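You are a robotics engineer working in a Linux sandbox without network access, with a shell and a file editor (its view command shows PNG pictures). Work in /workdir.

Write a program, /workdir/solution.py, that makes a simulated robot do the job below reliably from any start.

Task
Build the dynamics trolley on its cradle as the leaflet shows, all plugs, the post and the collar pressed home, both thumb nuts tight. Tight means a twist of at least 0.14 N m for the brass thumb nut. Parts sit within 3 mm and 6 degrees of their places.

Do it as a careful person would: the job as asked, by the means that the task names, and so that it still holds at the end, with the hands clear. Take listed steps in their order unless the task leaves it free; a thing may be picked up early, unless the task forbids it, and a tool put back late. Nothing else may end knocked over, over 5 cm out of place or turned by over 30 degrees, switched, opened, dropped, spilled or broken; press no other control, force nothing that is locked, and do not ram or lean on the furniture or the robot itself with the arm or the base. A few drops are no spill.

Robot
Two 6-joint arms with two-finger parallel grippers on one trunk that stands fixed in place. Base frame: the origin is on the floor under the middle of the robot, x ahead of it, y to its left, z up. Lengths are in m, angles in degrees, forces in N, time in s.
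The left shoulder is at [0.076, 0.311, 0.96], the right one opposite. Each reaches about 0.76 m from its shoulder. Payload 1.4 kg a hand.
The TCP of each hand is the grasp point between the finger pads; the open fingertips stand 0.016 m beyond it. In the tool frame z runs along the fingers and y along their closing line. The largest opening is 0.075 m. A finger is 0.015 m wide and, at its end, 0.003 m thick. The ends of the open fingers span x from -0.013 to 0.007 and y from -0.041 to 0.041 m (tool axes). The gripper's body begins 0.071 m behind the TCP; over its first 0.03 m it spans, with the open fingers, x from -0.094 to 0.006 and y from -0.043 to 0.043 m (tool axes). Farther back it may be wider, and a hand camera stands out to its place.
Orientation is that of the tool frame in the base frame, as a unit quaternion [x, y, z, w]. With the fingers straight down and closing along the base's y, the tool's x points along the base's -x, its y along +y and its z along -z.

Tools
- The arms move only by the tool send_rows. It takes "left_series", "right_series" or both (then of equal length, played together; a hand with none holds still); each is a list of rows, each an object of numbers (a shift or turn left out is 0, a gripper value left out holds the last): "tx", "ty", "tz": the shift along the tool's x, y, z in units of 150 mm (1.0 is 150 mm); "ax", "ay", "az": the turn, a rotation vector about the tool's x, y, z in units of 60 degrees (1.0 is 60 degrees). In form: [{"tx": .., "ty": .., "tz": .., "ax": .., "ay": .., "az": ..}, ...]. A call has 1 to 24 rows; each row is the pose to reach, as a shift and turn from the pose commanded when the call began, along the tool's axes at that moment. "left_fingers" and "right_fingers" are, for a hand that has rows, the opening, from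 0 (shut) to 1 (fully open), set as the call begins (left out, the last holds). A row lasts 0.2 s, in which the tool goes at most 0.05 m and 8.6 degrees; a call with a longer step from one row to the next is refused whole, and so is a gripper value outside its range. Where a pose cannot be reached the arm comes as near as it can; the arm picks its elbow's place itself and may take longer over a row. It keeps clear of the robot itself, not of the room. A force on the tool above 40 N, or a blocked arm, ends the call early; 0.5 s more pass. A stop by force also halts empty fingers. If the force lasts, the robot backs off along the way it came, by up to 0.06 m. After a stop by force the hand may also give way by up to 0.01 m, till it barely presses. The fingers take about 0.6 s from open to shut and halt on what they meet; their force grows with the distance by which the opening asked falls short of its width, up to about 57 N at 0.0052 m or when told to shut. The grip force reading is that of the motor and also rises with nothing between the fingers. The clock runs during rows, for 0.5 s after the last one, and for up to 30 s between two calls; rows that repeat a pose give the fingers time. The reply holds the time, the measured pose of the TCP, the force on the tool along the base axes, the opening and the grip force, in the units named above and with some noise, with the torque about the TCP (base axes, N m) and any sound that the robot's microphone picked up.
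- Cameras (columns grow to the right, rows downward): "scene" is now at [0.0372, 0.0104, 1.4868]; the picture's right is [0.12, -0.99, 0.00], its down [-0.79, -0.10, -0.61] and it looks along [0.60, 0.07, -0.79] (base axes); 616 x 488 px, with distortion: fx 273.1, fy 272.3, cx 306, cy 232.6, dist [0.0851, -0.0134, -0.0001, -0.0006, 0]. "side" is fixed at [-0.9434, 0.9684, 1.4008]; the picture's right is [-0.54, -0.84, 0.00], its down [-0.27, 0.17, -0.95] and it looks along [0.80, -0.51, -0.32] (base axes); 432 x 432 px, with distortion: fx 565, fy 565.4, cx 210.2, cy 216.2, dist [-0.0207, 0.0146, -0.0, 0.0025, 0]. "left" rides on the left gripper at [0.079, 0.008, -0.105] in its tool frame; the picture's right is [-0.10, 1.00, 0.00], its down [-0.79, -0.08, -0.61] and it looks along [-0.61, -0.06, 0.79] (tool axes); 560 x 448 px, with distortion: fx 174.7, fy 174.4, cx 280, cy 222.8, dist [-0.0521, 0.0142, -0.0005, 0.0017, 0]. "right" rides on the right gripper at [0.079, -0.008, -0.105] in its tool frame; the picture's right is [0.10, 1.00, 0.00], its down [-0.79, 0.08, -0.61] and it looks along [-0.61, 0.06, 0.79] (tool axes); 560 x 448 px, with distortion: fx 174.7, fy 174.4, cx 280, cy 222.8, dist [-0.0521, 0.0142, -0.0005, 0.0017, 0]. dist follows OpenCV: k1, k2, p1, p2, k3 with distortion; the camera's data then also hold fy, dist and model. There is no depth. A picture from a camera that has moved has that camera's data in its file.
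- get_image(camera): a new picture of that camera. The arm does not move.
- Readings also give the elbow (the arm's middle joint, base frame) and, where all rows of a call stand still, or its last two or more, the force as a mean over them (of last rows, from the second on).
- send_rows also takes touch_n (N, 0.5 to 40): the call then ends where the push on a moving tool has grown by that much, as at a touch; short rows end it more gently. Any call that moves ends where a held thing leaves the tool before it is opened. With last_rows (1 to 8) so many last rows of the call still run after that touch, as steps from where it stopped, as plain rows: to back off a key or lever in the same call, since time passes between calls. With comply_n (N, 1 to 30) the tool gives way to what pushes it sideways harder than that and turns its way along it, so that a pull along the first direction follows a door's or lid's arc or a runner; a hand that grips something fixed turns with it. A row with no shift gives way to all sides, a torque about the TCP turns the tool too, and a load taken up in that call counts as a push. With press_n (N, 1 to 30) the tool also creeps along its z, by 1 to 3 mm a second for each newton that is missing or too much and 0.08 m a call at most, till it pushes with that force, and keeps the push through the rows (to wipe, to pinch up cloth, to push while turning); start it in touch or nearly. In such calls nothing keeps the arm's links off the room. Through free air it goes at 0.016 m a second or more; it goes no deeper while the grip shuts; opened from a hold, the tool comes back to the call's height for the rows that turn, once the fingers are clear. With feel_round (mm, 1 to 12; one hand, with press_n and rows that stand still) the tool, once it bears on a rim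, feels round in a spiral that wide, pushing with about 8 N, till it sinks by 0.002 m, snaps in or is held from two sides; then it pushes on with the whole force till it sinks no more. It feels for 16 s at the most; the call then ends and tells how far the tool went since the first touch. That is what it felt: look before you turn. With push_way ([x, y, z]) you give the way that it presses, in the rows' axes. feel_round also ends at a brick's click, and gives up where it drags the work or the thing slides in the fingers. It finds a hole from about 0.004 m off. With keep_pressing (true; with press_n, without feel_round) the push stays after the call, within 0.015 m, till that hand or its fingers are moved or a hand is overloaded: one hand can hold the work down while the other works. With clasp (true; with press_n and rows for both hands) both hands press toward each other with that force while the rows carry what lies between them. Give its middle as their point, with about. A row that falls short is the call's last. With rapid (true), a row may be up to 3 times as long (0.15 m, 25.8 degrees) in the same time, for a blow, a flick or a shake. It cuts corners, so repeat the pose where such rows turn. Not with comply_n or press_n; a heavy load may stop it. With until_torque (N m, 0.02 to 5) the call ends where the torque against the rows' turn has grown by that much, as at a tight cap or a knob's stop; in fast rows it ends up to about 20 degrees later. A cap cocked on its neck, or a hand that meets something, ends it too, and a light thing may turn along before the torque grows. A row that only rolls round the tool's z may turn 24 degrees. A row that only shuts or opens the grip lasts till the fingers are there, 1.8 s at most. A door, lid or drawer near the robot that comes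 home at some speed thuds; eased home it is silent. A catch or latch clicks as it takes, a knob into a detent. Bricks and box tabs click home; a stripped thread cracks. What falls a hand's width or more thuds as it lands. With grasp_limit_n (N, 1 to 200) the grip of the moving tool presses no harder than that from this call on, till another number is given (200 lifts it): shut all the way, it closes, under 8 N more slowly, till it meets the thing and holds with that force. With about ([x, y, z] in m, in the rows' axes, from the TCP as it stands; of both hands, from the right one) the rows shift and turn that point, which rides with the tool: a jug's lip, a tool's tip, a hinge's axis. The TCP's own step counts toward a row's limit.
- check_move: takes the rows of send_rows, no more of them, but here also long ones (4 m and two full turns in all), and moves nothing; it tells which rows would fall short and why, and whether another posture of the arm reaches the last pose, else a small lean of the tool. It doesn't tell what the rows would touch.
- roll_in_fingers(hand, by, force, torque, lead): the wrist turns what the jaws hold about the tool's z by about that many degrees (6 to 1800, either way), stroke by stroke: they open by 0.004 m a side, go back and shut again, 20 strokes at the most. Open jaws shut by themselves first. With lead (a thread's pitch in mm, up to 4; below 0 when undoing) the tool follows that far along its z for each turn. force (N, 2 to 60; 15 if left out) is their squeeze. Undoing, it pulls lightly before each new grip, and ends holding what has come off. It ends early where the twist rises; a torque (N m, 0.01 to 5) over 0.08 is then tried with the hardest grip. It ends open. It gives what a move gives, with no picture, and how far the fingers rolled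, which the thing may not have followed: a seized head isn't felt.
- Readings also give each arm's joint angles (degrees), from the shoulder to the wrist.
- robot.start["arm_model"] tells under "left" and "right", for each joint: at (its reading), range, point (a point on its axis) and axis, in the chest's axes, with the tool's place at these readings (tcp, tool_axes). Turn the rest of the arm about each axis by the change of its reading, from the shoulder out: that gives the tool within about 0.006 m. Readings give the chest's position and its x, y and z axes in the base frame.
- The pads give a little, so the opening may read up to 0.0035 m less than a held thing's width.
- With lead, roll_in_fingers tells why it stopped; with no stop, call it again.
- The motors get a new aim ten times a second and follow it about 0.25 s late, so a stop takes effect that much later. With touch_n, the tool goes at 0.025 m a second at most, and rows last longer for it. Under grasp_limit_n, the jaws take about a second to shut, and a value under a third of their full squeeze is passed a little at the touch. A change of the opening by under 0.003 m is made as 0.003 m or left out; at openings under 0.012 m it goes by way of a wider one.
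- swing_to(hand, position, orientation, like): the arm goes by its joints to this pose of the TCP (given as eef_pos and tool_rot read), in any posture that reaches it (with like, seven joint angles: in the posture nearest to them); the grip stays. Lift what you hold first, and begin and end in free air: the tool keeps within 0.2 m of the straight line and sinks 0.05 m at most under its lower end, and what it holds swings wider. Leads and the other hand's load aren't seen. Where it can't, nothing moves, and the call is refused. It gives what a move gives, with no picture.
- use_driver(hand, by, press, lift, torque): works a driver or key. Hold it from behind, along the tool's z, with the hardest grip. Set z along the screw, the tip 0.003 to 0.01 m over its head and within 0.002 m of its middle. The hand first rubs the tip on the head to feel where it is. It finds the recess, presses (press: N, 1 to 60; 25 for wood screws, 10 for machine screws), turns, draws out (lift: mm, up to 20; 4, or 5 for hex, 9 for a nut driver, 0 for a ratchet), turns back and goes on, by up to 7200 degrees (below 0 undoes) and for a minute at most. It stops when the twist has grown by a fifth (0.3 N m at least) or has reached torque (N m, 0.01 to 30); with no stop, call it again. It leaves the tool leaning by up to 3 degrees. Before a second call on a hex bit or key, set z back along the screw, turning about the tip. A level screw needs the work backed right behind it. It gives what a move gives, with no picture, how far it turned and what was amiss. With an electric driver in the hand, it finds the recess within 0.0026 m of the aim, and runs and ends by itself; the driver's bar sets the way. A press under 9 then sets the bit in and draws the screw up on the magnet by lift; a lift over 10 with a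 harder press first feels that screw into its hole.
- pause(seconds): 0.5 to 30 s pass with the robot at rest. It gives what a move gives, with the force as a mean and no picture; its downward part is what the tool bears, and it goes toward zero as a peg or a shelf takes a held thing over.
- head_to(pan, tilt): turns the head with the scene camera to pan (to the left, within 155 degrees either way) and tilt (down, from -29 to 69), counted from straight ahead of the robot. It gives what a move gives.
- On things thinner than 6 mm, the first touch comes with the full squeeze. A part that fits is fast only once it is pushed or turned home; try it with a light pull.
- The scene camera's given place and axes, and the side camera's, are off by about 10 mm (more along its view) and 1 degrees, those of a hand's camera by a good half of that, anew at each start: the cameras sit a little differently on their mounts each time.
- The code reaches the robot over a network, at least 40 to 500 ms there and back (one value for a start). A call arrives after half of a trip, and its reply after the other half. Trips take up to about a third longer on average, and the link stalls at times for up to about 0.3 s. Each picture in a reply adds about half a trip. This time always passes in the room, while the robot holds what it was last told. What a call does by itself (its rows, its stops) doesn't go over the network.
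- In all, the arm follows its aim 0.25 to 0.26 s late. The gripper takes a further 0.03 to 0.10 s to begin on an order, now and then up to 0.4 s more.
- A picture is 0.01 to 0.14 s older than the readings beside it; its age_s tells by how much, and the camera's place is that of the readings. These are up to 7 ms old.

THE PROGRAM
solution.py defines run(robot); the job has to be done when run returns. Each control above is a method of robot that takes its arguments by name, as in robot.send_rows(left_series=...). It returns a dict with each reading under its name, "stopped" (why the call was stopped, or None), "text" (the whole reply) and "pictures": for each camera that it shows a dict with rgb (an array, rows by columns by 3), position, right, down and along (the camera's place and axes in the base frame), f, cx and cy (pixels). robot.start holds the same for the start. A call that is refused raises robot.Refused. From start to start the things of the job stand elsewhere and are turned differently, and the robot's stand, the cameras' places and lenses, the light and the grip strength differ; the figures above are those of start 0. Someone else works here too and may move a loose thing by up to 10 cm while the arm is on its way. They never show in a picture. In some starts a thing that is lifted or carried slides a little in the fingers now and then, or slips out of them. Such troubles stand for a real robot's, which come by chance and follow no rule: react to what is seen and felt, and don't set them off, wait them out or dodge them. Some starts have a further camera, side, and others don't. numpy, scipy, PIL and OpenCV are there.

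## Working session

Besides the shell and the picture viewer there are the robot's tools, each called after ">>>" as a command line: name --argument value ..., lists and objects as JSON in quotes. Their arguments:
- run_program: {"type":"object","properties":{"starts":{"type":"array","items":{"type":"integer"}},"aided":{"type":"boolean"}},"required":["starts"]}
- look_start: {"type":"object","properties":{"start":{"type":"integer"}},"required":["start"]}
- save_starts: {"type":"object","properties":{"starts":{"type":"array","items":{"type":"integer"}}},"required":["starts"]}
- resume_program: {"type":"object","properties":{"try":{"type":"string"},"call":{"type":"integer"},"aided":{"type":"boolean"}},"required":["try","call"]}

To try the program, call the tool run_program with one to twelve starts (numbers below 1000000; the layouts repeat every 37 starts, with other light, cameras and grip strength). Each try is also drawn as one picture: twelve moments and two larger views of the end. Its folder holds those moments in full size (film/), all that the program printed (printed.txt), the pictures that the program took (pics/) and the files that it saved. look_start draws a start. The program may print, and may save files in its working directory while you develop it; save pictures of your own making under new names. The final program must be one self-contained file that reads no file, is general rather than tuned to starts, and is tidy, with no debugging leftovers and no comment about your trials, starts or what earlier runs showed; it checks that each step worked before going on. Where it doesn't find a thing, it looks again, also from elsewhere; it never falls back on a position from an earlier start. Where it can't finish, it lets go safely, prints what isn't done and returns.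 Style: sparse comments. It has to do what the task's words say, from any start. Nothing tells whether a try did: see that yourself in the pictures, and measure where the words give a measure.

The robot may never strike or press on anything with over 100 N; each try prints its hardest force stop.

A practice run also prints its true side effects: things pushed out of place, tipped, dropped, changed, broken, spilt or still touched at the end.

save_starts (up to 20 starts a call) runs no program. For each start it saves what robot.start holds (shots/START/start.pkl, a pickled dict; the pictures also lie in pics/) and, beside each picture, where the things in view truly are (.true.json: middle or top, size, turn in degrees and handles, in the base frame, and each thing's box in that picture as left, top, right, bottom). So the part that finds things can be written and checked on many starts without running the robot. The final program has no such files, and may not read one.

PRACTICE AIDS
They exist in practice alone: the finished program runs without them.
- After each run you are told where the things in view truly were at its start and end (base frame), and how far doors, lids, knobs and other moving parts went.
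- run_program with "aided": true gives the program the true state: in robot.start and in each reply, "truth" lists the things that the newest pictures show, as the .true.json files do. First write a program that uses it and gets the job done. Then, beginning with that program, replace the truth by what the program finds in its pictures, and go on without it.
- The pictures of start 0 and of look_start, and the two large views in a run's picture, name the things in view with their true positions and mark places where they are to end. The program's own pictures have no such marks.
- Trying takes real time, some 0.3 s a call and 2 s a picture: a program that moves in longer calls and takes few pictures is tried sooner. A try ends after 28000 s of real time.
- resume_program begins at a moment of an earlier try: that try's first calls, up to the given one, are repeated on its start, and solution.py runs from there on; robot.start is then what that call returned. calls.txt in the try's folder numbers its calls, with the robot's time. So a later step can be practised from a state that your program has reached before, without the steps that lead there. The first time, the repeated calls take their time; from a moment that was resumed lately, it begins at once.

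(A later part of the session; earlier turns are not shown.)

View /workdir/tmp/a.png

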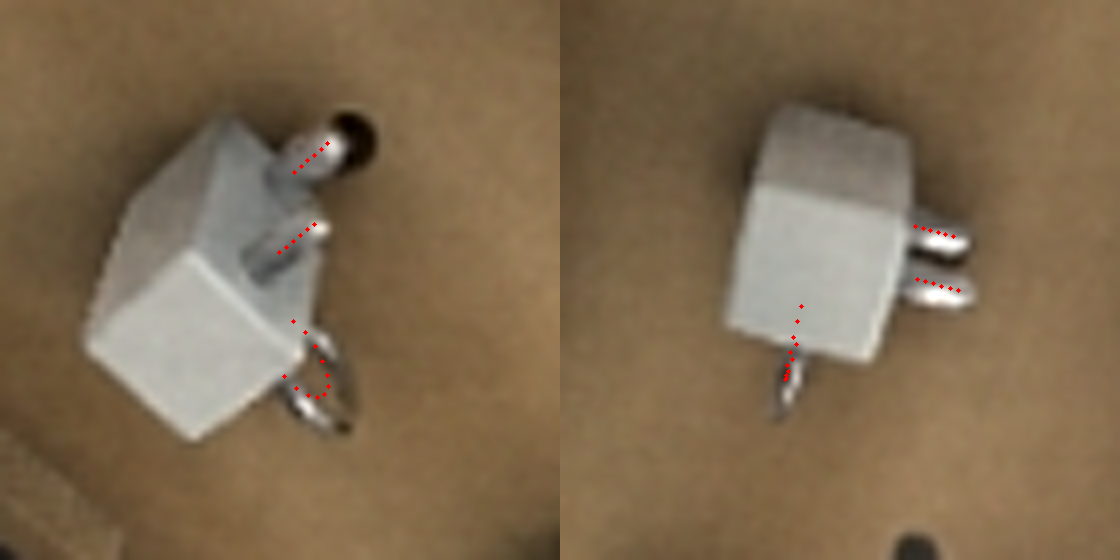

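```bash
cd /workdir && ls && wc -l src/*.py
```

```text
dev
pics
runs
shots
solution.py
src
start0
tmp
   217 src/a_geom.py
   180 src/b_models.py
   142 src/c_view.py
    71 src/d_chain.py
   176 src/e_belief.py
   137 src/f_hand.py
   262 src/g_cell.py
   331 src/h_find.py
   194 src/i_plan.py
   571 src/j_build.py
    91 src/k_turn.py
   158 src/l_run.py
  2530 total
```

```bash
cd /workdir && cat src/j_build.py
```

```text
class Handler(Planner):
    """Picks parts up, passes them on and lays them down."""

    def holder(self, part):
        return part.parent if part.parent in self.hands else None

    def grip_on(self, part):
        hand = part.parent
        return Grip(hand, inv(part.local), hand.width)

    def way_out(self, hand, tool, width):
        """An opening, and the direction in which the open fingers get clear most freely."""
        options, back = [], -tool[:3, 2]
        inward = unit((hand.chain.points[0] - tool[:3, 3]) * (1, 1, 0))
        for play, way in itertools.product((PLAY, PLAY + 4, PLAY + 10), unit(np.array([EZ, EZ + back, back, back + 0.6 * inward]))):
            opening = min(max(width + play, 13), 75)
            tools = np.array([at(*way * d) @ tool for d in range(0, 46, 5)])
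            gaps = self.gaps(tools, hand_points(hand.name, opening), 7)
            options.append((gaps.min() + 0.5 * gaps.mean() + 0.3 * min(hand.room(tools).min(), 8), opening, way))
        return max(options, key=lambda option: option[0])[1:]

    def let_go(self, hand):
        hand.held = None
        opening, way = self.way_out(hand, hand.pose, max(hand.width, hand.opening - PLAY))
        self.relax(hand, opening)
        self.slide(hand, at(*way * 40) @ hand.pose, 8)

    def back_off(self, hand, part):
        """Leaves a part to the other hand."""
        hand.held = None
        self.relax(hand, max(hand.width + PLAY, hand.opening, 13))
        self.slide(hand, hand.pose @ at(z=-35 - stand_off(part, Grip(hand, inv(part.pose) @ hand.pose, 0))), 8)

    def shut(self, hand, part, width, squeeze):
        self.relax(hand, 0, grasp_limit_n=squeeze)
        hand.width, hand.emptied = width, False
        for _ in range(3):
            if hand.opening > width + 1:
                self.relax(hand)
        if not self.grips_something(hand) or hand.opening > width + 2:
            raise Trouble(f'the {hand.name} fingers missed the {part.name}')

    @staticmethod
    def grips_something(hand):
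        return hand.opening > hand.width - 4.5 and not (hand.emptied and hand.opening < 3)

    def advance(self, part, grip, way, distance):
        """Lines the open fingers up with a part, and goes along the way to that distance from the grip."""
        hand, tool, slack = grip.hand, part.pose @ grip.pose, 2.5 if distance else 1.2
        near = at(*way * ((hand.pose - tool)[:3, 3] @ way)) @ tool
        self.settle(hand, near, apply(near, (0, 0, 12)), spread((slack, slack, 2 * slack), 1.25 * slack), 3)
        self.slide(hand, at(*way * distance) @ tool, 6, free=False)

    def close_on(self, part, grip, way):
        hand, tool = grip.hand, part.pose @ grip.pose
        self.advance(part, grip, way, 0)
        self.settle(hand, tool, apply(tool, (0, 0, 12)), spread((0.9, 0.9, 0.8), 1.5), 4)
        if np.abs((part.pose @ grip.pose - hand.pose) @ (0, 0, 12, 1)).max() > 3.4 or angle(tool, hand.pose) > 6:
            raise Trouble(f'the {hand.name} fingers do not get to the {part.name}')
        self.shut(hand, part, grip.width, 200)
        hand.held = part

    def approach(self, part, grip):
        """Brings the open fingers close to a part that stands still and makes sure that it is there; returns their way out."""
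        hand, tool = grip.hand, part.pose @ grip.pose
        opening, way = self.way_out(hand, tool, grip.width)
        near = min(stand_off(part, grip, way @ tool[:3, :3]), 38)
        self.travel(hand, at(*way * (near + 25)) @ tool, opening)
        if self.look(hand, *self.surroundings(part), part).get(part, 0) < part.kind.shows:
            raise Trouble(f'the {part.name} is not where it was')
        self.advance(part, grip, way, near)
        self.look(hand, *self.surroundings(part), part)
        return way

    def grasp(self, part, grip):
        self.close_on(part, grip, self.approach(part, grip))
        part.loosen(spread((0.4, 0.4, 0.1), (0.3, 0.3, 1)))
        self.look(grip.hand, *self.surroundings(part), part)
        part.attach(grip.hand)
        part.loosen(spread(0.25, 0.7))
        self.slide(grip.hand, at(z=32) @ grip.hand.pose, 6, free=False)
        part.loosen(spread((0.5, 0.1, 0.5), (0.3, 1.5, 0.3)), grip.hand.pose)

    def shift_board(self, way, whim):
        """Slides the emptied board over the table by the stand in its middle."""
        knob, board = self.knob, self.knob.parent
        hand, (poses, widths, costs, _) = self.nearest_hands(knob.middle)[0], knob.kind.grips
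        stand = Stand(self, hand, knob, knob.pose, poses, widths, 24, 1)
        stand.costs[hand.room(at(*way) @ stand.tools) < 8] = np.inf
        chosen = stand.choice(costs + whim * self.belief.random.random(len(costs)), 1)
        if not chosen:
            raise Trouble('no hand can shift the board')
        grip = Grip(hand, inv(knob.pose) @ stand.best(chosen[0])[1], widths[chosen[0]])
        self.close_on(knob, grip, self.approach(knob, grip))
        start, lead = hand.pose, 0
        try:
            for _ in range(4):
                self.slide(hand, at(*way + lead) @ start, 6, free=False)
                short = (way - (hand.pose - start)[:3, 3]) * (1, 1, 0)
                if norm(short) < 8:
                    break
                lead = np.clip(lead + short, -40, 40)
            self.relax(hand)
        finally:
            moved = (hand.pose - start)[:3, 3] * (1, 1, 0)
            board.put(self.table, at(*moved) @ board.local, spread((6, 6, 0.2), (0.05, 0.05, 5)))
        self.let_go(hand)
        self.look_over(hand, board)

    def draw_near(self, card, whim):
        """Draws the card's board closer if the arms are too short to take the card by its faces."""
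        poses, widths, *_ = card.kind.grips
        inward = -card.parent.pose[:3, 1]

        def room(pull):
            stands = [Stand(self, hand, card, at(*pull * inward) @ card.pose, poses, widths, 32, 1) for hand in self.hands]
            return max(stand.room[stand.costs < np.inf].max(initial=0) for stand in stands)

        if room(0) < 16:
            self.shift_board(next((pull for pull in range(20, 135, 10) if room(pull - 8) > 21), 135) * inward, whim)

    def put_back(self, attempt=0):
        """Returns the board to where it stood, if it has been drawn closer."""
        board = self.knob.parent

        def way():
            return (self.cradle.pose @ board.place - board.pose)[:3, 3] * (1, 1, 0)

        if board.place is None:
            return
        if norm(way()) > 15:
            self.shift_board(way(), 0.5 * attempt)
        if norm(way()) > 22:
            raise Trouble('the board is not back in its place')

    def study(self, eyes, part, *others, trust=1):
        """Looks at a held part and at other things, and follows the part if it has slid in the fingers."""
        hand = self.holder(part)
        if not self.grips_something(hand):
            raise Trouble(f'the {part.name} slipped out')
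        for eye in eyes:
            self.look(eye, *(body for body in others if body is not eye))
        guesses = [(part.local, spread((shift, 0.1, shift), (0.2, swing, 0.2))) for shift, swing in ((0.15, 0.4), (2, 1.5), (5, 4))]
        guesses += [(at(z=10) @ turn(EY, a) @ at(z=-10) @ part.local, spread((4, 0.1, 4), (0.2, 10, 0.2))) for a in (-20, 20, -45, 45)]
        if self.locate(part, eyes, guesses, hand.pose, trust) < 0.15 and len(eyes) > 1 and hand.opening < 3:
            hand.emptied = True
            raise Trouble(f'the {part.name} does not show in the fingers')

    def hand_over(self, part, grip):
        giver, taker = self.holder(part), grip.hand
        pose = self.meeting(part, self.grip_on(part), grip)
        if pose is None:
            raise Trouble(f'the hands cannot meet at the {part.name}')
        near, opening = stand_off(part, grip), max(grip.width + PLAY, 13)
        waiting = grip.pose @ at(z=-25 - near)
        self.travel(giver, pose @ inv(part.local))
        if self.route(taker, taker.joints(pose @ waiting)) is None:
            self.travel(taker, pose @ waiting, opening)
            self.travel(giver, pose @ inv(part.local), shoo=False)
        self.travel(taker, part.pose @ waiting, opening, shoo=False)
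        self.study([giver, taker], part, *self.on_table(), *self.hands)
        if self.hands_gap(self.grip_on(part), grip) < 1:
            raise Trouble(f'the {part.name} has slid in the fingers')
        self.advance(part, grip, -taker.pose[:3, 2], near)
        self.study([giver, taker], part, *self.on_table(), *self.hands)
        self.close_on(part, grip, -taker.pose[:3, 2])
        part.loosen(spread(0.3, 1))
        self.look(giver, part)
        self.look(taker, part)
        part.attach(taker)
        self.back_off(giver, part)
        part.loosen(spread(0.3, 1))
        self.study([taker, giver], part)

    def set_down(self, part):
        """Lays a held part on a free spot of the table."""
        hand, kind = self.holder(part), part.kind
        near = self.table.shape.low[0, 0] + 70
        spots = np.array([(near + x, y, TABLE) for x in range(0, 150, 20) for y in range(-240, 241, 30)], float)
        free = self.gaps(np.eye(4), spots[:, None] + 12 * EZ, 150, [self.table]) - kind.shape.radius
        spots = spots[np.argsort(-np.minimum(free, 40) - 0.03 * hand.side * spots[:, 1])[:8]]
        rests = [rest @ same for rest in resting_poses(kind) for same in kind.same]
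        hanging = turn(EY, 180) @ part.local
        rests.append(at(*-apply(hanging, kind.shape.centre) * (1, 1, 0)) @ hanging)
        points, options = np.vstack([self.load_points(hand), hand_points(hand.name, hand.opening + PLAY)]), []
        for rest in rests:
            tool = rest @ inv(part.local)
            tool = at(z=0.5 - apply(tool, points)[:, 2].min()) @ tool
            drop = apply(tool @ part.local, kind.shape.corners)[:, 2].min()
            tools = np.array([at(*spot) @ turn(EZ, yaw) @ tool for spot in spots for yaw in range(0, 360, 20)])
            room = np.minimum(hand.room(tools), hand.room(at(z=40) @ tools))
            rolls = kind.round and abs(rest[2, 2]) < 0.5
            costs = 0.3 * drop + tool[2, 2] + 3 * (rest is rests[-1]) + 2 * rolls - 0.03 * np.minimum(room, 25)
            options += [(cost, T) for cost, T in zip(costs[room > 6], tools[room > 6])]
        for _, tool in sorted(options, key=lambda option: option[0])[:300]:
            if self.gaps(tool, points, 12, [self.table]) >= 12:
                self.travel(hand, at(z=35) @ tool)
                self.slide(hand, tool, 5, free=False)
                part.attach(self.table)
                return self.let_go(hand)
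        raise Trouble(f'there is no room to lay the {part.name} down')


class Fitter(Handler):
    """Sets held parts into their seats."""

    def watch(self, hand, part, tool, around):
        """Takes the free hand's camera to where it sees a part, held with that tool pose, from another side; returns that hand."""
        other, point = self.other(hand), apply(tool @ part.local, part.shape.centre)
        self.send(other, [other.aim], 13)
        tools, sights, lengths = self.viewpoints(other, point, 130, 0.03)
        own = unit(point - (tool @ hand.mount)[:3, 3])
        merits = norm(np.cross(sights, own)) * norm(sights[:, :2]) ** 0.5 / lengths
        if part.kind.thin:
            merits *= (sights @ tool[:3, 1]) ** 2
        points = apply(tools, np.vstack([hand_points(other.name, other.opening, False), (-44, 0, -150), (-44, 0, -200)]))
        merits *= (other.side * (points[..., 1] - point[1])).min(1) > -45
        for q in (hand.q, hand.joints(tool)):
            merits *= hand.shape.distance(apply(inv(hand.pose_at(q)), points), 25).min(1) >= 25
            merits *= norm(points[:, :, None] - hand.spheres(q)[8:]).min((1, 2)) > 70
        bodies, found = self.bodies(), []
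        wanted = [bodies.index(b) for b in around + [part]]
        for k in np.argsort(-merits)[:min(np.count_nonzero(merits), 300)]:
            q = other.joints(tools[k])
            if (all(norm(sights[k] - sights[j]) > 0.15 for _, j in found)
                    and all(self.arms_gap(other, q, p, 22) >= 22 for p in (hand.q, hand.joints(tool)))
                    and self.clearance(other, [q], 20)[0] >= 20):
                scene = [(b.shape, tools[k] if b is other else b.pose) for b in bodies]
                outline = Outline(other.picture, tools[k] @ other.camera.local, scene, wanted)
                mine = outline.body == wanted[-1]
                near = ~mine & (norm(outline.points - point) < 60)
                found.append((merits[k] * np.sqrt(mine.sum() * near.sum()) * lengths[k] ** 0.5, k))
                if len(found) == 10:
                    break
        for _, k in sorted(found, reverse=True):
            path = self.route(other, other.joints(tools[k]), 0)
            if path:
                self.follow(other, path)
                return [other]
        return []

    def examine(self, card):
        """Shows the card's face to the other hand's camera, since it may have swung between the pads."""
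        hand = self.holder(card)
        spot = at(max(self.cradle.pose[0, 3] - 150, 330), 40 * hand.side, 950)
        tools = np.array([spot @ turn(EY, 180 - pitch) for pitch in range(0, 61, 15)])
        tool = tools[hand.room(tools).argmax()]
        self.travel(hand, tool)
        eyes = [hand] + self.watch(hand, card, tool, [hand])
        for eye in eyes:
            self.look(eye, *self.on_table(), self.other(eye))
        before, fits = self.belief.save(), []
        for swing in range(-75, 76, 15):
            self.belief.restore(before)
            guess = at(z=10) @ turn(EY, swing) @ at(z=-10) @ card.local, spread((3, 0.1, 3), (0.2, 7, 0.2))
            fits.append((self.locate(card, eyes, [guess], hand.pose) - 0.001 * abs(swing), self.belief.save()))
        self.belief.restore(max(fits, key=lambda fit: fit[0])[1])
        self.study(eyes, card)

    def offset(self, part):
        """The part's shift off its seat along the world's axes, and its angle to it."""
        seats = part.carrier.pose @ part.place @ part.kind.same
        seat = seats[np.argmax((seats[:, :3, :3] * part.pose[:3, :3]).sum((1, 2)))]
        turned = rotvec(seat[:3, :3].T @ part.pose[:3, :3])
        return part.pose[:3, 3] - seat[:3, 3], np.degrees(norm(turned[:2] if part.kind.round else turned))

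    def height(self, part):
        return self.offset(part)[0][2]

    def lengthwise(self, part):
        return abs(self.offset(part)[0] @ part.carrier.pose[:3, 0])

    def is_started(self, part):
        shift, degrees = self.offset(part)
        return norm(shift[:2]) < 3 and degrees < 12 and shift[2] < part.travel - 2.3

    def is_home(self, part):
        shift, degrees = self.offset(part)
        if part.kind.thin and self.lengthwise(part) > 2.3:
            return False
        return norm(shift[:2]) < 4 and degrees < 6 and shift[2] < (1.5 if part.kind.pressed else 3)

    def release(self, part):
        hand = self.holder(part)
< truncated lines 285-290 >
...self.holder(part), self.grip_on(part)
        stand = Stand(self, hand, part, part.carrier.pose @ part.place, grip.pose[None], np.array([grip.width]), part.travel + 10, 1, True)
        cost, tool = stand.best(0)
        if cost == np.inf:
            raise Trouble(f'the {part.name} cannot be set in with this grip')
        part.place = inv(part.carrier.pose) @ tool @ part.local
        self.travel(hand, at(z=part.travel + 17) @ tool)
        eyes = [hand] + self.watch(hand, part, tool, self.family(part.carrier))
        self.study(eyes, part, *self.family(self.cradle))
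        for _ in (self.tip_in if part.kind.corner.any() else self.peck)(part, eyes):
            if self.has_entered(part):
                if part.kind.pressed:
                    return self.press_home(part)
                if self.lower_home(part):
                    if part.kind.thin:
                        self.centre(part, eyes)
                    return eyes
            self.lift_off(part)
        raise Trouble(f'the {part.name} does not go in')

    def feelers(self, part, way=(0, 0)):
        """Joint moves that take a held part 1 mm up, to the side and along, each of which can be made while it rests on something."""
        J, joints = self.holder(part).jacobian((part.carrier.pose @ part.place)[:3, 3]), np.eye(6)
        up = joints[1] / J[2, 1]
        options = [(joints[j] - up * J[2, j]) * sign for j in (2, 3) for sign in BOTH]
        along = max((move for move in options if J[:2] @ move @ way >= 0),
                    key=lambda move: norm(J[:2] @ move) / (abs(move[1]) * (1 if move[1] * up[1] < 0 else 4) + 0.1))
        moves = np.array([up, joints[0] / norm(J[:2, 0]), along / norm(J[:2] @ along)])
        return moves, moves[1:] @ J[:2].T

    def sink(self, part, height):
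        """Brings a held part to a height with the shoulder alone, which does not go astray at a touch."""
        hand = self.holder(part)
        change = self.feelers(part)[0][0] * (height - self.height(part))
        self.follow(hand, [hand.q + change / 2, hand.q + change], free=False)

    def lift_off(self, part):
        hand = self.holder(part)
        if self.height(part) < part.travel - 7:
            self.slide(hand, at(z=part.travel - self.height(part)) @ hand.pose, 4, free=False)
        self.sink(part, part.travel + 7 + 4 * part.kind.corner.any())
        part.loosen(spread((0.2, 0.05, 0.2), (0.1, 0.5, 0.1)), hand.pose)

    def hovering(self, part, askew):
        """The tool's pose from which the shoulder alone lowers a part to its seat, or askew to it."""
        hand, up = self.holder(part), self.feelers(part)[0][0]
        touching = at(z=part.travel) @ part.carrier.pose @ part.place @ askew @ inv(part.local)
        return hand.pose_at(hand.nearest(touching) + (6 + 2 * part.kind.corner.any()) * up)

    def line_up(self, part, eyes, trust, askew=np.eye(4)):
        self.slide(self.holder(part), self.hovering(part, askew), 5, free=False)
        self.study(eyes, part, *self.family(self.cradle), trust=trust)

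    def lower(self, part, askew=np.eye(4)):
        hand, tool = self.holder(part), self.hovering(part, askew)
        if norm((tool - hand.pose)[:3, 3]) > 4:
            self.slide(hand, tool, 5, free=False)
        self.settle(hand, tool, (tool @ part.local)[:3, 3], spread((0.55, 0.55, 1.8), 1.0), 6)
        self.sink(part, part.travel - 4.5)

    def peck(self, part, eyes):
        """Lowers a part at one place after another, the likeliest first, sweeps it sideways there and yields."""
        hand = self.holder(part)
        outward = unit((part.pose[:3, 3] - hand.chain.points[0]) * (1, 1, 0))
        axes = np.array([outward, np.cross(EZ, outward)])
        places = np.stack(np.mgrid[-9:9.1:0.25, -9:9.1:0.25], -1)
        # The part may have slid along the pads unseen.
        closing = axes @ unit(hand.pose[:3, 1] * (1, 1, 0))
        odds = fresh = bell(norm(places) / 1.5) + 0.06 * bell(places @ closing / 1.3) * bell(norm(places) / 4.5)

        def swept(place):
            radial, sideways = np.moveaxis(places - place, -1, 0)
            return 0.8 * bell(radial / part.kind.play) * bell((sideways / 3) ** 3)

        seen = part.local
        for k in range(12):
            if k % 4 == 0:
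                self.line_up(part, eyes, k == 0)
                odds, seen = fresh if norm((part.local - seen)[:3, 3]) > 2 else odds, part.local
            best = places.reshape(-1, 2)[cv2.filter2D(odds, -1, swept(0), borderType=cv2.BORDER_CONSTANT).argmax()]
            part.local = at(*-best @ axes @ hand.pose[:3, :3]) @ seen
            self.lower(part)
            odds = odds * (1 - swept(best + (outward @ self.offset(part)[0], 0)))
            self.sweep(part)
            yield
            part.local = seen

    def has_dropped(self, part):
        return self.height(part) < part.travel - (5 if part.kind.pressed else 3.5)

    def sweep(self, part, span=5.5):
        """Bears lightly on a part and draws it to both sides with the first joint alone, till it drops or is held."""
        hand, (moves, ways) = self.holder(part), self.feelers(part)
        bearing = self.push_aim(hand, -0.8 * EZ, part.pose[:3, 3])

        def draw_to(lead):
            aim = bearing + (lead - start) * moves[1]
            self.send(hand, [(hand.aim + aim) / 2, aim])
            return ways[0] @ self.offset(part)[0][:2]

        start = place = ways[0] @ self.offset(part)[0][:2]
        last = 0
        for way in BOTH:
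            lead = place + 2.5 * way
            while span - way * place > 0.4 and abs(lead - place) < 14 and not self.has_dropped(part):
                lead += way * np.clip(span - way * place, 1.2, 2.5)
                place, last = draw_to(lead), way
        if last:
            draw_to(place - 6 * last)

    def square_up(self, block):
        """Takes in that a block lies flat against the pads."""
        side = block.local[:3, np.abs(block.local[1, :3]).argmax()]
        tilt = np.cross(side * np.sign(side[1]), EY)
        A = twist_map(block.local) @ self.belief.between(block, block.parent)
        self.belief.learn(A[3::2], tilt[::2], np.radians([0.15, 0.15]))

    def tip_in(self, part, eyes):
        """Lowers a block with one corner low, draws it along till the walls stop that corner and yields, time after time."""
        seat, along = part.carrier.pose @ part.place, self.feelers(part)[1][1]
        ahead = np.copysign(1, along @ seat[:2, :2])
        for k, yaw in enumerate((0, 1.2, -1.2, 0, 2.4, -2.4, 3.6, -3.6)):
            askew = at(*-2.2 * ahead) @ turn(EZ, yaw) @ part.kind.rocked(*ahead)
            self.line_up(part, eyes, k < 2, askew)
            self.square_up(part)
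            self.lower(part, askew)
            self.zigzag(part, along, 6.5 + k // 3)
            yield

    def zigzag(self, part, along, span, strokes=8):
        hand, (moves, ways) = self.holder(part), self.feelers(part, along)
        start, drag, lag = ways[1] @ self.offset(part)[0][:2], 3.0, 0.0
        for k in range(1, strokes + 1):
            if self.height(part) < part.travel - 4.5:
                break
            way = (-1) ** k
            goal = np.array([2.8 * way, start + span * k / strokes])
            gap = goal - ways @ self.offset(part)[0][:2]
            change = np.array([-5, gap[0] + way * drag, max(gap[1] + lag, 0)]) @ moves
            self.send(hand, [hand.q + hand.bias + change + np.sign(change) * hand.friction(hand.q)] * 2)
            gap = goal - ways @ self.offset(part)[0][:2]
            drag, lag = np.clip(drag + 0.6 * way * gap[0], 0, 12), np.clip(lag + 0.6 * gap[1], -2, 8)

    def gauge(self, part):
        """The height of a held part over its seat, from a picture, since a load bends the arm beyond its readings.

        It is infinite if the part is beside the seat."""
        hand, saved = self.holder(part), self.belief.save()
        hand.loosen()
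        self.look(hand, *self.family(self.cradle))
        shift = self.offset(part)[0]
        self.belief.restore(saved)
        aside = shift @ part.carrier.pose[:3, part.kind.thin:2]
        return shift[2] if norm(aside) < 4 + 2 * part.kind.corner.any() else np.inf

    def has_entered(self, part):
        if part.kind.pressed or self.height(part) > part.travel - 4.5:
            self.push(self.holder(part), -(6 if part.kind.pressed else 2.5) * EZ, part.pose[:3, 3])
        return self.height(part) < part.travel - 2 and self.gauge(part) < part.travel - 2.3

    def slide_home(self, part):
        self.slide(self.holder(part), at(z=-1) @ part.carrier.pose @ part.place @ inv(part.local), 4, free=False)

    def lower_home(self, part):
        """Takes a loose part that has entered down to its seat; returns whether it got there."""
        hand = self.holder(part)
        for again in (False, True):
            self.slide_home(part)
            if again:
                self.sweep(part)
            self.push(hand, -3 * EZ, part.pose[:3, 3])
            if self.gauge(part) < part.kind.falls + 0.5:
                self.relax(hand)
                return True
        return False

    def centre(self, card, eyes):
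        """Shifts the card along its slot till it stands in the middle."""
        hand = self.holder(card)
        for _ in range(5):
            self.study(eyes, card, *self.family(self.cradle))
            if self.lengthwise(card) < 1.2:
                break
            tool = at(z=3) @ card.carrier.pose @ card.place @ inv(card.local)
            self.slide(hand, tool, 4, free=False)
            self.settle(hand, tool, (tool @ card.local)[:3, 3], spread((0.6, 0.6, 2), 2), 3)

    def press_home(self, part):
        hand = self.holder(part)
        other = self.other(hand)
        if self.height(part) > 7:
            self.slide_home(part)
        if np.abs(other.q - other.home).max() > 0.1:
            self.travel(other, other.home, shoo=False)
        self.press(hand, part, part.pose[:3, 3])
        if not part.snapped:
            part.loosen(spread((0.7, 0.2, 1.5), (0.3, 2, 0.3)), hand.pose)
            self.study([hand], part, *self.family(self.cradle))
            if not self.is_started(part):
                raise Trouble(f'the {part.name} has come out of its seat')
        return [hand]

    def press(self, hand, part, point):
        """Pushes down on a part, ever harder, till it snaps home. Rocking frees it if it is wedged."""
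        outward = unit((point - hand.chain.points[0]) * (1, 1, 0))

        def is_borne(force):
            # The arm counts as blocked when its aim lies too deep; a push that leans outward needs less depth.
            aim = self.push_aim(hand, force, point)
            depth = unstep(inv(hand.chain.pose(hand.q)) @ hand.chain.pose(aim))
            return norm(depth[:3]) < 215 and np.degrees(norm(depth[3:])) < 35 and hand.chain.room(aim, 19) > 1

        with contextlib.suppress(Trouble):
            for size, rock in ((11, 0), (15, 0), (15, 3), (15, -3), (19, 0), (19, 4), (19, -4), (22, 0), (25, 0), (25, 5), (25, -5), (28, 0)):
                forces = [size * (slant * outward - EZ) + rock * np.cross(EZ, outward) for slant in (0, 0.12, 0.25, -0.15)]
                force = next(filter(is_borne, forces), None)
                if force is None or part.snapped or norm(hand.force) > 35:
                    break
                self.push(hand, force, point)
        for size in (1.5, 0):
            self.push(hand, -size * EZ, point)

    def poke(self, part, choice):
        """Presses a part that stands in its seat home with the fingertips."""
        top = (part.carrier.pose @ part.place)[:3, 3] + part.kind.shape.high[:, 2].max() * EZ
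        opening, options = part.kind.poke, []
        leans = np.array([turn(EZ, yaw) @ turn(EY, 180 - lean) for yaw in range(0, 360, 15) for lean in range(-60, 61, 10)])
        ends = apply(leans, TIPS)
        lowest = np.where(np.abs(ends[:, :1, 2] - ends[:, 1:, 2]) < 1, ends.mean(1), ends[np.arange(len(ends)), ends[..., 2].argmin(1)])
        leans[:, :3, 3] = top - lowest
        for hand in self.hands:
            room = np.minimum(hand.room(leans), hand.room(at(z=30) @ leans))
            tools, room = leans[room > 0], room[room > 0]
            if len(tools):
                gaps = self.gaps(tools, hand_points(hand.name, opening), 5, [part])
                costs = 2 * tools[:, 2, 2] - 0.05 * np.minimum(room, 20) - 0.2 * gaps + 0.002 * norm(top - hand.chain.points[0])
                costs += 0.1 * np.abs(hand.joints(tools)[:, 5]) + 0.5 * choice * self.belief.random.random(len(costs))
                options += [(cost, hand, T) for cost, T in zip(costs[gaps > 1.5], tools[gaps > 1.5])]
        if not options:
            raise Trouble(f'no fingertip gets at the {part.name}')
        _, hand, tool = min(options, key=lambda option: option[0])
        self.travel(hand, at(z=self.height(part) + 30) @ tool, 25)
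        self.look(hand, *self.family(self.cradle))
        top_now = apply(part.pose, part.kind.shape.high[:, 2].max() * EZ)
        tool, point = at(*top_now - top) @ tool, apply(inv(tool), top)
        up = np.eye(6)[1] / hand.jacobian(top_now)[2, 1]
        ready = hand.pose_at(hand.nearest(tool) + 6 * up)
        self.slide(hand, ready, 6, opening=opening)
        self.settle(hand, ready, apply(ready, point), spread((0.8, 0.8, 2), 2.5), 4)
        self.follow(hand, [hand.q - 5 * up, hand.q - 10 * up], free=False)
        self.press(hand, part, apply(hand.pose, point))
        self.slide(hand, at(z=35) @ hand.pose, 8, free=False)
        self.relax(hand, 25)
        return hand

    def review(self, part, eyes):
        """Looks how a part has come to rest at its seat; returns how well it shows."""
        self.chassis.loosen(spread((0.3, 0.3, 0.05), (0.05, 0.05, 0.2)))
        for eye in eyes:
            self.look(eye, *self.surroundings(part))
        guesses = [(part.local, spread((0.7, 0.7, 1.5), 2)), (part.place, spread(0.5, 1)), (part.local, spread(4, 8))]
        return self.locate(part, eyes, guesses)

    def confirm(self, part, eyes, by_sight):
        """Sees that a part which has been let go is home, and presses it again if it has not snapped.

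        With by_sight, a push fit counts as home without a snap if it looks so."""
        score = 1 if part.snapped else self.review(part, eyes)
        for choice in range(2):
            if part.kind.pressed and not part.snapped and self.is_started(part):
                hand = self.poke(part, choice)
                score = 1 if part.snapped else self.review(part, [hand])
        if part.kind.pressed:
            home = part.snapped or by_sight and self.is_home(part) and score > part.kind.shows
        elif part.kind.thin:
            home = self.is_home(part) and score > 0.3
        else:
            home = self.is_home(part) or score < 0.3
        if not home:
            raise Trouble(f'the {part.name} is not home')
        part.put(part.carrier, part.place, spread(0.4, 0.5))
        part.seated = True
```

```bash
cd /workdir && sed -n 280,296p src/j_build.py; echo ......; cat src/l_run.py; cat src/k_turn.py
```

```text
            return False
        return norm(shift[:2]) < 4 and degrees < 6 and shift[2] < (1.5 if part.kind.pressed else 3)

    def release(self, part):
        hand = self.holder(part)
        part.attach(part.carrier)
        self.let_go(hand)

    def insert(self, part):
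        """Carries a held part to its seat and works it in; returns the hands that have it in view."""
        hand, grip = self.holder(part), self.grip_on(part)
        stand = Stand(self, hand, part, part.carrier.pose @ part.place, grip.pose[None], np.array([grip.width]), part.travel + 10, 1, True)
        cost, tool = stand.best(0)
        if cost == np.inf:
            raise Trouble(f'the {part.name} cannot be set in with this grip')
        part.place = inv(part.carrier.pose) @ tool @ part.local
        self.travel(hand, at(z=part.travel + 17) @ tool)
......
class Builder(Turner):
    """Works through the leaflet and deals with what goes wrong."""

    ATTEMPTS = 9

    def __init__(self, robot):
        super().__init__(robot)
        self.todo = list(STEPS)

    def pick_up(self, part, whim):
        """Takes a part in hand; returns the grips that bring it to its seat."""
        if part.kind.thin and part.parent is self.knob.parent:
            self.draw_near(part, whim)
        _, grips = self.plan(part, None, whim)
        if grips is None:
            raise Trouble(f'no grip brings the {part.name} to its place')
        self.grasp(part, grips[0])
        return grips

    def pass_card(self, card, whim):
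        """Passes the card from hand to hand till it can be set in, with a good look before each step."""
        for _ in range(5):
            self.examine(card)
            _, grips = self.plan(card, self.grip_on(card), whim)
            if grips is None:
                break
            if len(grips) > 1:
                self.hand_over(card, grips[1])
            if len(grips) < 3:
                return
        raise Trouble('no grip brings the card to its place')

    def bring(self, part, attempt):
        """Takes a part from wherever it is to its seat; returns the hands that have it in view."""
        whim, grips = 0.5 * min(attempt, 3), None
        if self.holder(part) and not part.kind.thin:
            if attempt % 3 != 2:
                _, grips = self.plan(part, self.grip_on(part), whim)
            if grips is None:
                self.set_down(part)
        if part.snapped:
            return []
        if not self.holder(part):
            if attempt or not part.found:
                eye = self.refind(part)
                if self.is_home(part) or part.kind.pressed and self.is_started(part):
                    return [eye]
            grips = self.pick_up(part, whim)
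        if part.kind.thin and (grips is None or len(grips) > 1):
            self.pass_card(part, whim)
        else:
            for grip in grips[1:]:
                self.hand_over(part, grip)
        eyes = self.insert(part)
        self.release(part)
        return eyes

    def come_to_rest(self, hand):
        part = hand.held
        if part and part.parent is not hand:
            hand.held = None
        elif part and not self.grips_something(hand):
            hand.held = None
            self.lose(part, hand.pose[:3, 3])
        self.relax(hand)
        if not hand.synced:
            self.swing(hand, hand.q + hand.bias)

    def get_clear(self, hand):
        other, part = self.other(hand), hand.held
        if not part and other.held and norm(hand.pose[:3, 3] - other.pose[:3, 3]) < 150:
            self.back_off(hand, other.held)
        elif part and (part.snapped or part.kind.pressed and self.is_started(part)):
            self.release(part)
        elif self.clearance(hand, [hand.q], 10)[0] < 10:
            if part:
                self.slide(hand, at(z=part.travel + 10) @ hand.pose, 6, free=False)
            else:
                self.let_go(hand)

    def withdraw(self):
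        """Gets both hands into free air, whatever they were doing."""
        loaded_first = sorted(self.hands, key=lambda hand: -norm(hand.aim - hand.q))
        empty_first = sorted(self.hands, key=lambda hand: hand.held is not None)
        for action, hands in ((self.come_to_rest, loaded_first), (self.get_clear, empty_first)):
            for hand in hands:
                with contextlib.suppress(Trouble):
                    action(hand)

    def persist(self, what, action):
        """Calls an action with the number of the attempt till it works."""
        for attempt in range(self.ATTEMPTS):
            try:
                if attempt:
                    self.withdraw()
                return action(attempt)
            except FAULTS as trouble:
                print(f'{what.capitalize()}, attempt {attempt + 1}: {trouble}.')
        raise Trouble(f'{what} failed')

    def lean(self, card):
        """Lets the card go in a little aslant, as its slot allows, if the arms are too short to hold it upright there."""
        poses, widths, costs, _ = card.kind.grips
        for degrees, hand in itertools.product((0, 1.5, -1.5, 3, -3, 4.5, -4.5), self.hands):
            stand = Stand(self, hand, card, card.carrier.pose @ card.place @ turn(EX, degrees), poses, widths, card.travel + 18, 1)
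            stand.costs[stand.room < 4] = np.inf
            if len(stand.choice(costs, 6)) == 6:
                card.place = card.place @ turn(EX, degrees)
                return

    def mount(self, name, carrier, place, travel):
        part = self.current = min((p for p in self.parts if p.name == name and not p.seated), key=lambda p: not p.found)
        part.carrier, part.place, part.travel = next(b for b in self.things if b.name == carrier), place, travel

        if part.kind.thin:
            self.lean(part)

        def fit(attempt):
            eyes = self.bring(part, attempt) if not part.seated else []
            if not part.seated:
                self.confirm(part, eyes, attempt > 2)
            for eye in eyes[1:]:
                self.travel(eye, eye.home)

        self.persist(f'fitting the {name}', fit)
        if name == 'nut':
            self.persist('tightening the nut', lambda attempt: self.tighten(part))

    def build(self):
        self.persist('looking round', lambda attempt: self.survey())
        while self.todo:
            self.mount(*self.todo[0])
            del self.todo[0]
        self.persist('putting the board back', self.put_back)
        self.persist('parking the hands', lambda attempt: self.park())

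    def give_up(self):
        """Lays down what is held and takes the hands away, as far as that can be done."""
        def lay_down():
            for part in filter(self.holder, self.parts):
                self.set_down(part)

        for action in (self.withdraw, lay_down, self.put_back, self.park):
            try:
                action()
            except FAULTS as trouble:
                print(f'While clearing away: {trouble}.')


def run(robot):
    builder = Builder(robot)
    try:
        builder.build()
    except Trouble as trouble:
        builder.give_up()
        print(f'Stopped: {trouble}. Not done:', ', '.join(name for name, *_ in builder.todo) or 'parking the hands')
    else:
        print('The trolley is built.')
class Turner(Fitter):
    """Screws the thumb nuts down."""

    THREAD, FULL_TURN, NOTCH = 5.8, 2150, 15
    # The twist is taken well over the 0.14 N m that are asked, since the joints feel it only roughly.
    SQUEEZE, TIGHT = 42, 0.22

    def strokes(self, nut, seat):
        """A hand, and its grips in the seat's frame along the longest clockwise stroke that it can make."""
        poses, widths, costs, _ = nut.kind.grips
        chosen = np.flatnonzero((poses[:, 2, 2] < -0.3) & (costs < costs.min() + 1))
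        best, count = (-np.inf, None, None), len(nut.kind.same)
        for hand in self.hands:
            stand = Stand(self, hand, nut, seat, poses[chosen], widths[chosen] + 4, 6, 1)
            for n, i in enumerate(chosen):
                ring = np.tile(stand.costs[n], 2)
                for first, length in itertools.product(range(count), range(4, 12)):
                    merit = length - 1.5 * ring[first:first + length].max() - 2 * costs[i]
                    if merit > best[0]:
                        tools = stand.tools[n, (first + np.arange(length)[::-1]) % count]
                        gap = self.gaps(tools, hand_points(hand.name, widths[i] + PLAY + 4), 6.5, [nut]).min()
                        steady = np.abs(np.diff(hand.joints(tools), axis=0)).max() < 1
                        merit -= 0.7 * (6.5 - gap)
                        if steady and gap > 2.5 and merit > best[0]:
                            best = merit, hand, inv(seat) @ tools
        if best[1] is None:
            raise Trouble('no hand can turn the nut')
        return best[1:]

    def nut_place(self, nut, turned):
        return at(z=-self.THREAD * min(turned / self.FULL_TURN, 1)) @ nut.place

    def arc(self, hand, nut, grips, advance):
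        """Joint angles along a stroke, which follows the thread and bears down a little."""
        places = [self.nut_place(nut, nut.turned + advance * k) for k in range(len(grips))]
        return [hand.nearest(T) for T in at(z=-0.5) @ nut.carrier.pose @ np.array(places) @ grips]

    def twists(self, hand, nut, path):
        """Makes a stroke by half notches and yields the clockwise twist that the joints give at each."""
        for before, q in zip(path, path[1:]):
            for half in np.linspace(before, q, 5)[1:].reshape(2, 2, 6):
                self.follow(hand, list(half), free=False)
                yield (hand.torque + np.cross(hand.pose[:3, 3] - nut.pose[:3, 3], hand.force) / 1000)[2]

    def tighten(self, nut):
        hand, grips = self.strokes(nut, nut.carrier.pose @ self.nut_place(nut, np.inf))
        width, sweep = nut.kind.grips[1][0], self.NOTCH * (len(grips) - 1)
        self.approach(nut, Grip(hand, grips[0], width + 4))
        self.slide(hand, nut.pose @ grips[0], 7, opening=width + PLAY + 4)

        def rewind():
            self.relax(hand, width + PLAY + 4)
            self.follow(hand, self.arc(hand, nut, grips, 0)[-2::-1], free=False)

        def take_hold():
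            nut.local = self.nut_place(nut, nut.turned)
            if nut.turned % 500 < sweep:
                self.look(hand, *self.surroundings(nut))
            tool = nut.pose @ grips[0]
            self.settle(hand, tool, apply(tool, (0, 0, 12)), spread(1.3, 2), 3)
            self.shut(hand, nut, width, self.SQUEEZE)

        while nut.turned + sweep < self.FULL_TURN:
            take_hold()
            self.follow(hand, self.arc(hand, nut, grips, self.NOTCH)[1:], free=False)
            nut.turned += sweep
            rewind()
        # Strokes with open fingers tell how much of the twist is the joints' own friction.
        idle = []
        for _ in range(2):
            idle.append(list(self.twists(hand, nut, self.arc(hand, nut, grips, 0))))
            rewind()
        felt, limit, tight = [0], nut.turned + sweep + 450, False
        while nut.turned < limit and not tight:
            take_hold()
            for twist, friction in zip(self.twists(hand, nut, self.arc(hand, nut, grips, self.NOTCH)), np.mean(idle, 0)):
                nut.turned += self.NOTCH / 2
                felt.append(twist - friction)
                tight = np.mean(felt[-2:]) > self.TIGHT + 0.08 * (nut.turned < self.FULL_TURN + 20)
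                if tight:
                    break
            else:
                rewind()
        self.let_go(hand)
        nut.put(nut.carrier, self.nut_place(nut, np.inf), spread((0.3, 0.3, 2.5), 0.5))
        self.look(hand, *self.family(self.cradle))
        left = self.height(nut) + self.THREAD
        if not tight or left > 2.5:
            nut.turned = self.FULL_TURN * np.clip(1 - left / self.THREAD, 0, 0.9)
            raise Trouble('the nut is not tight')
        nut.put(nut.carrier, self.nut_place(nut, np.inf), spread(0.3, 0.5))
```

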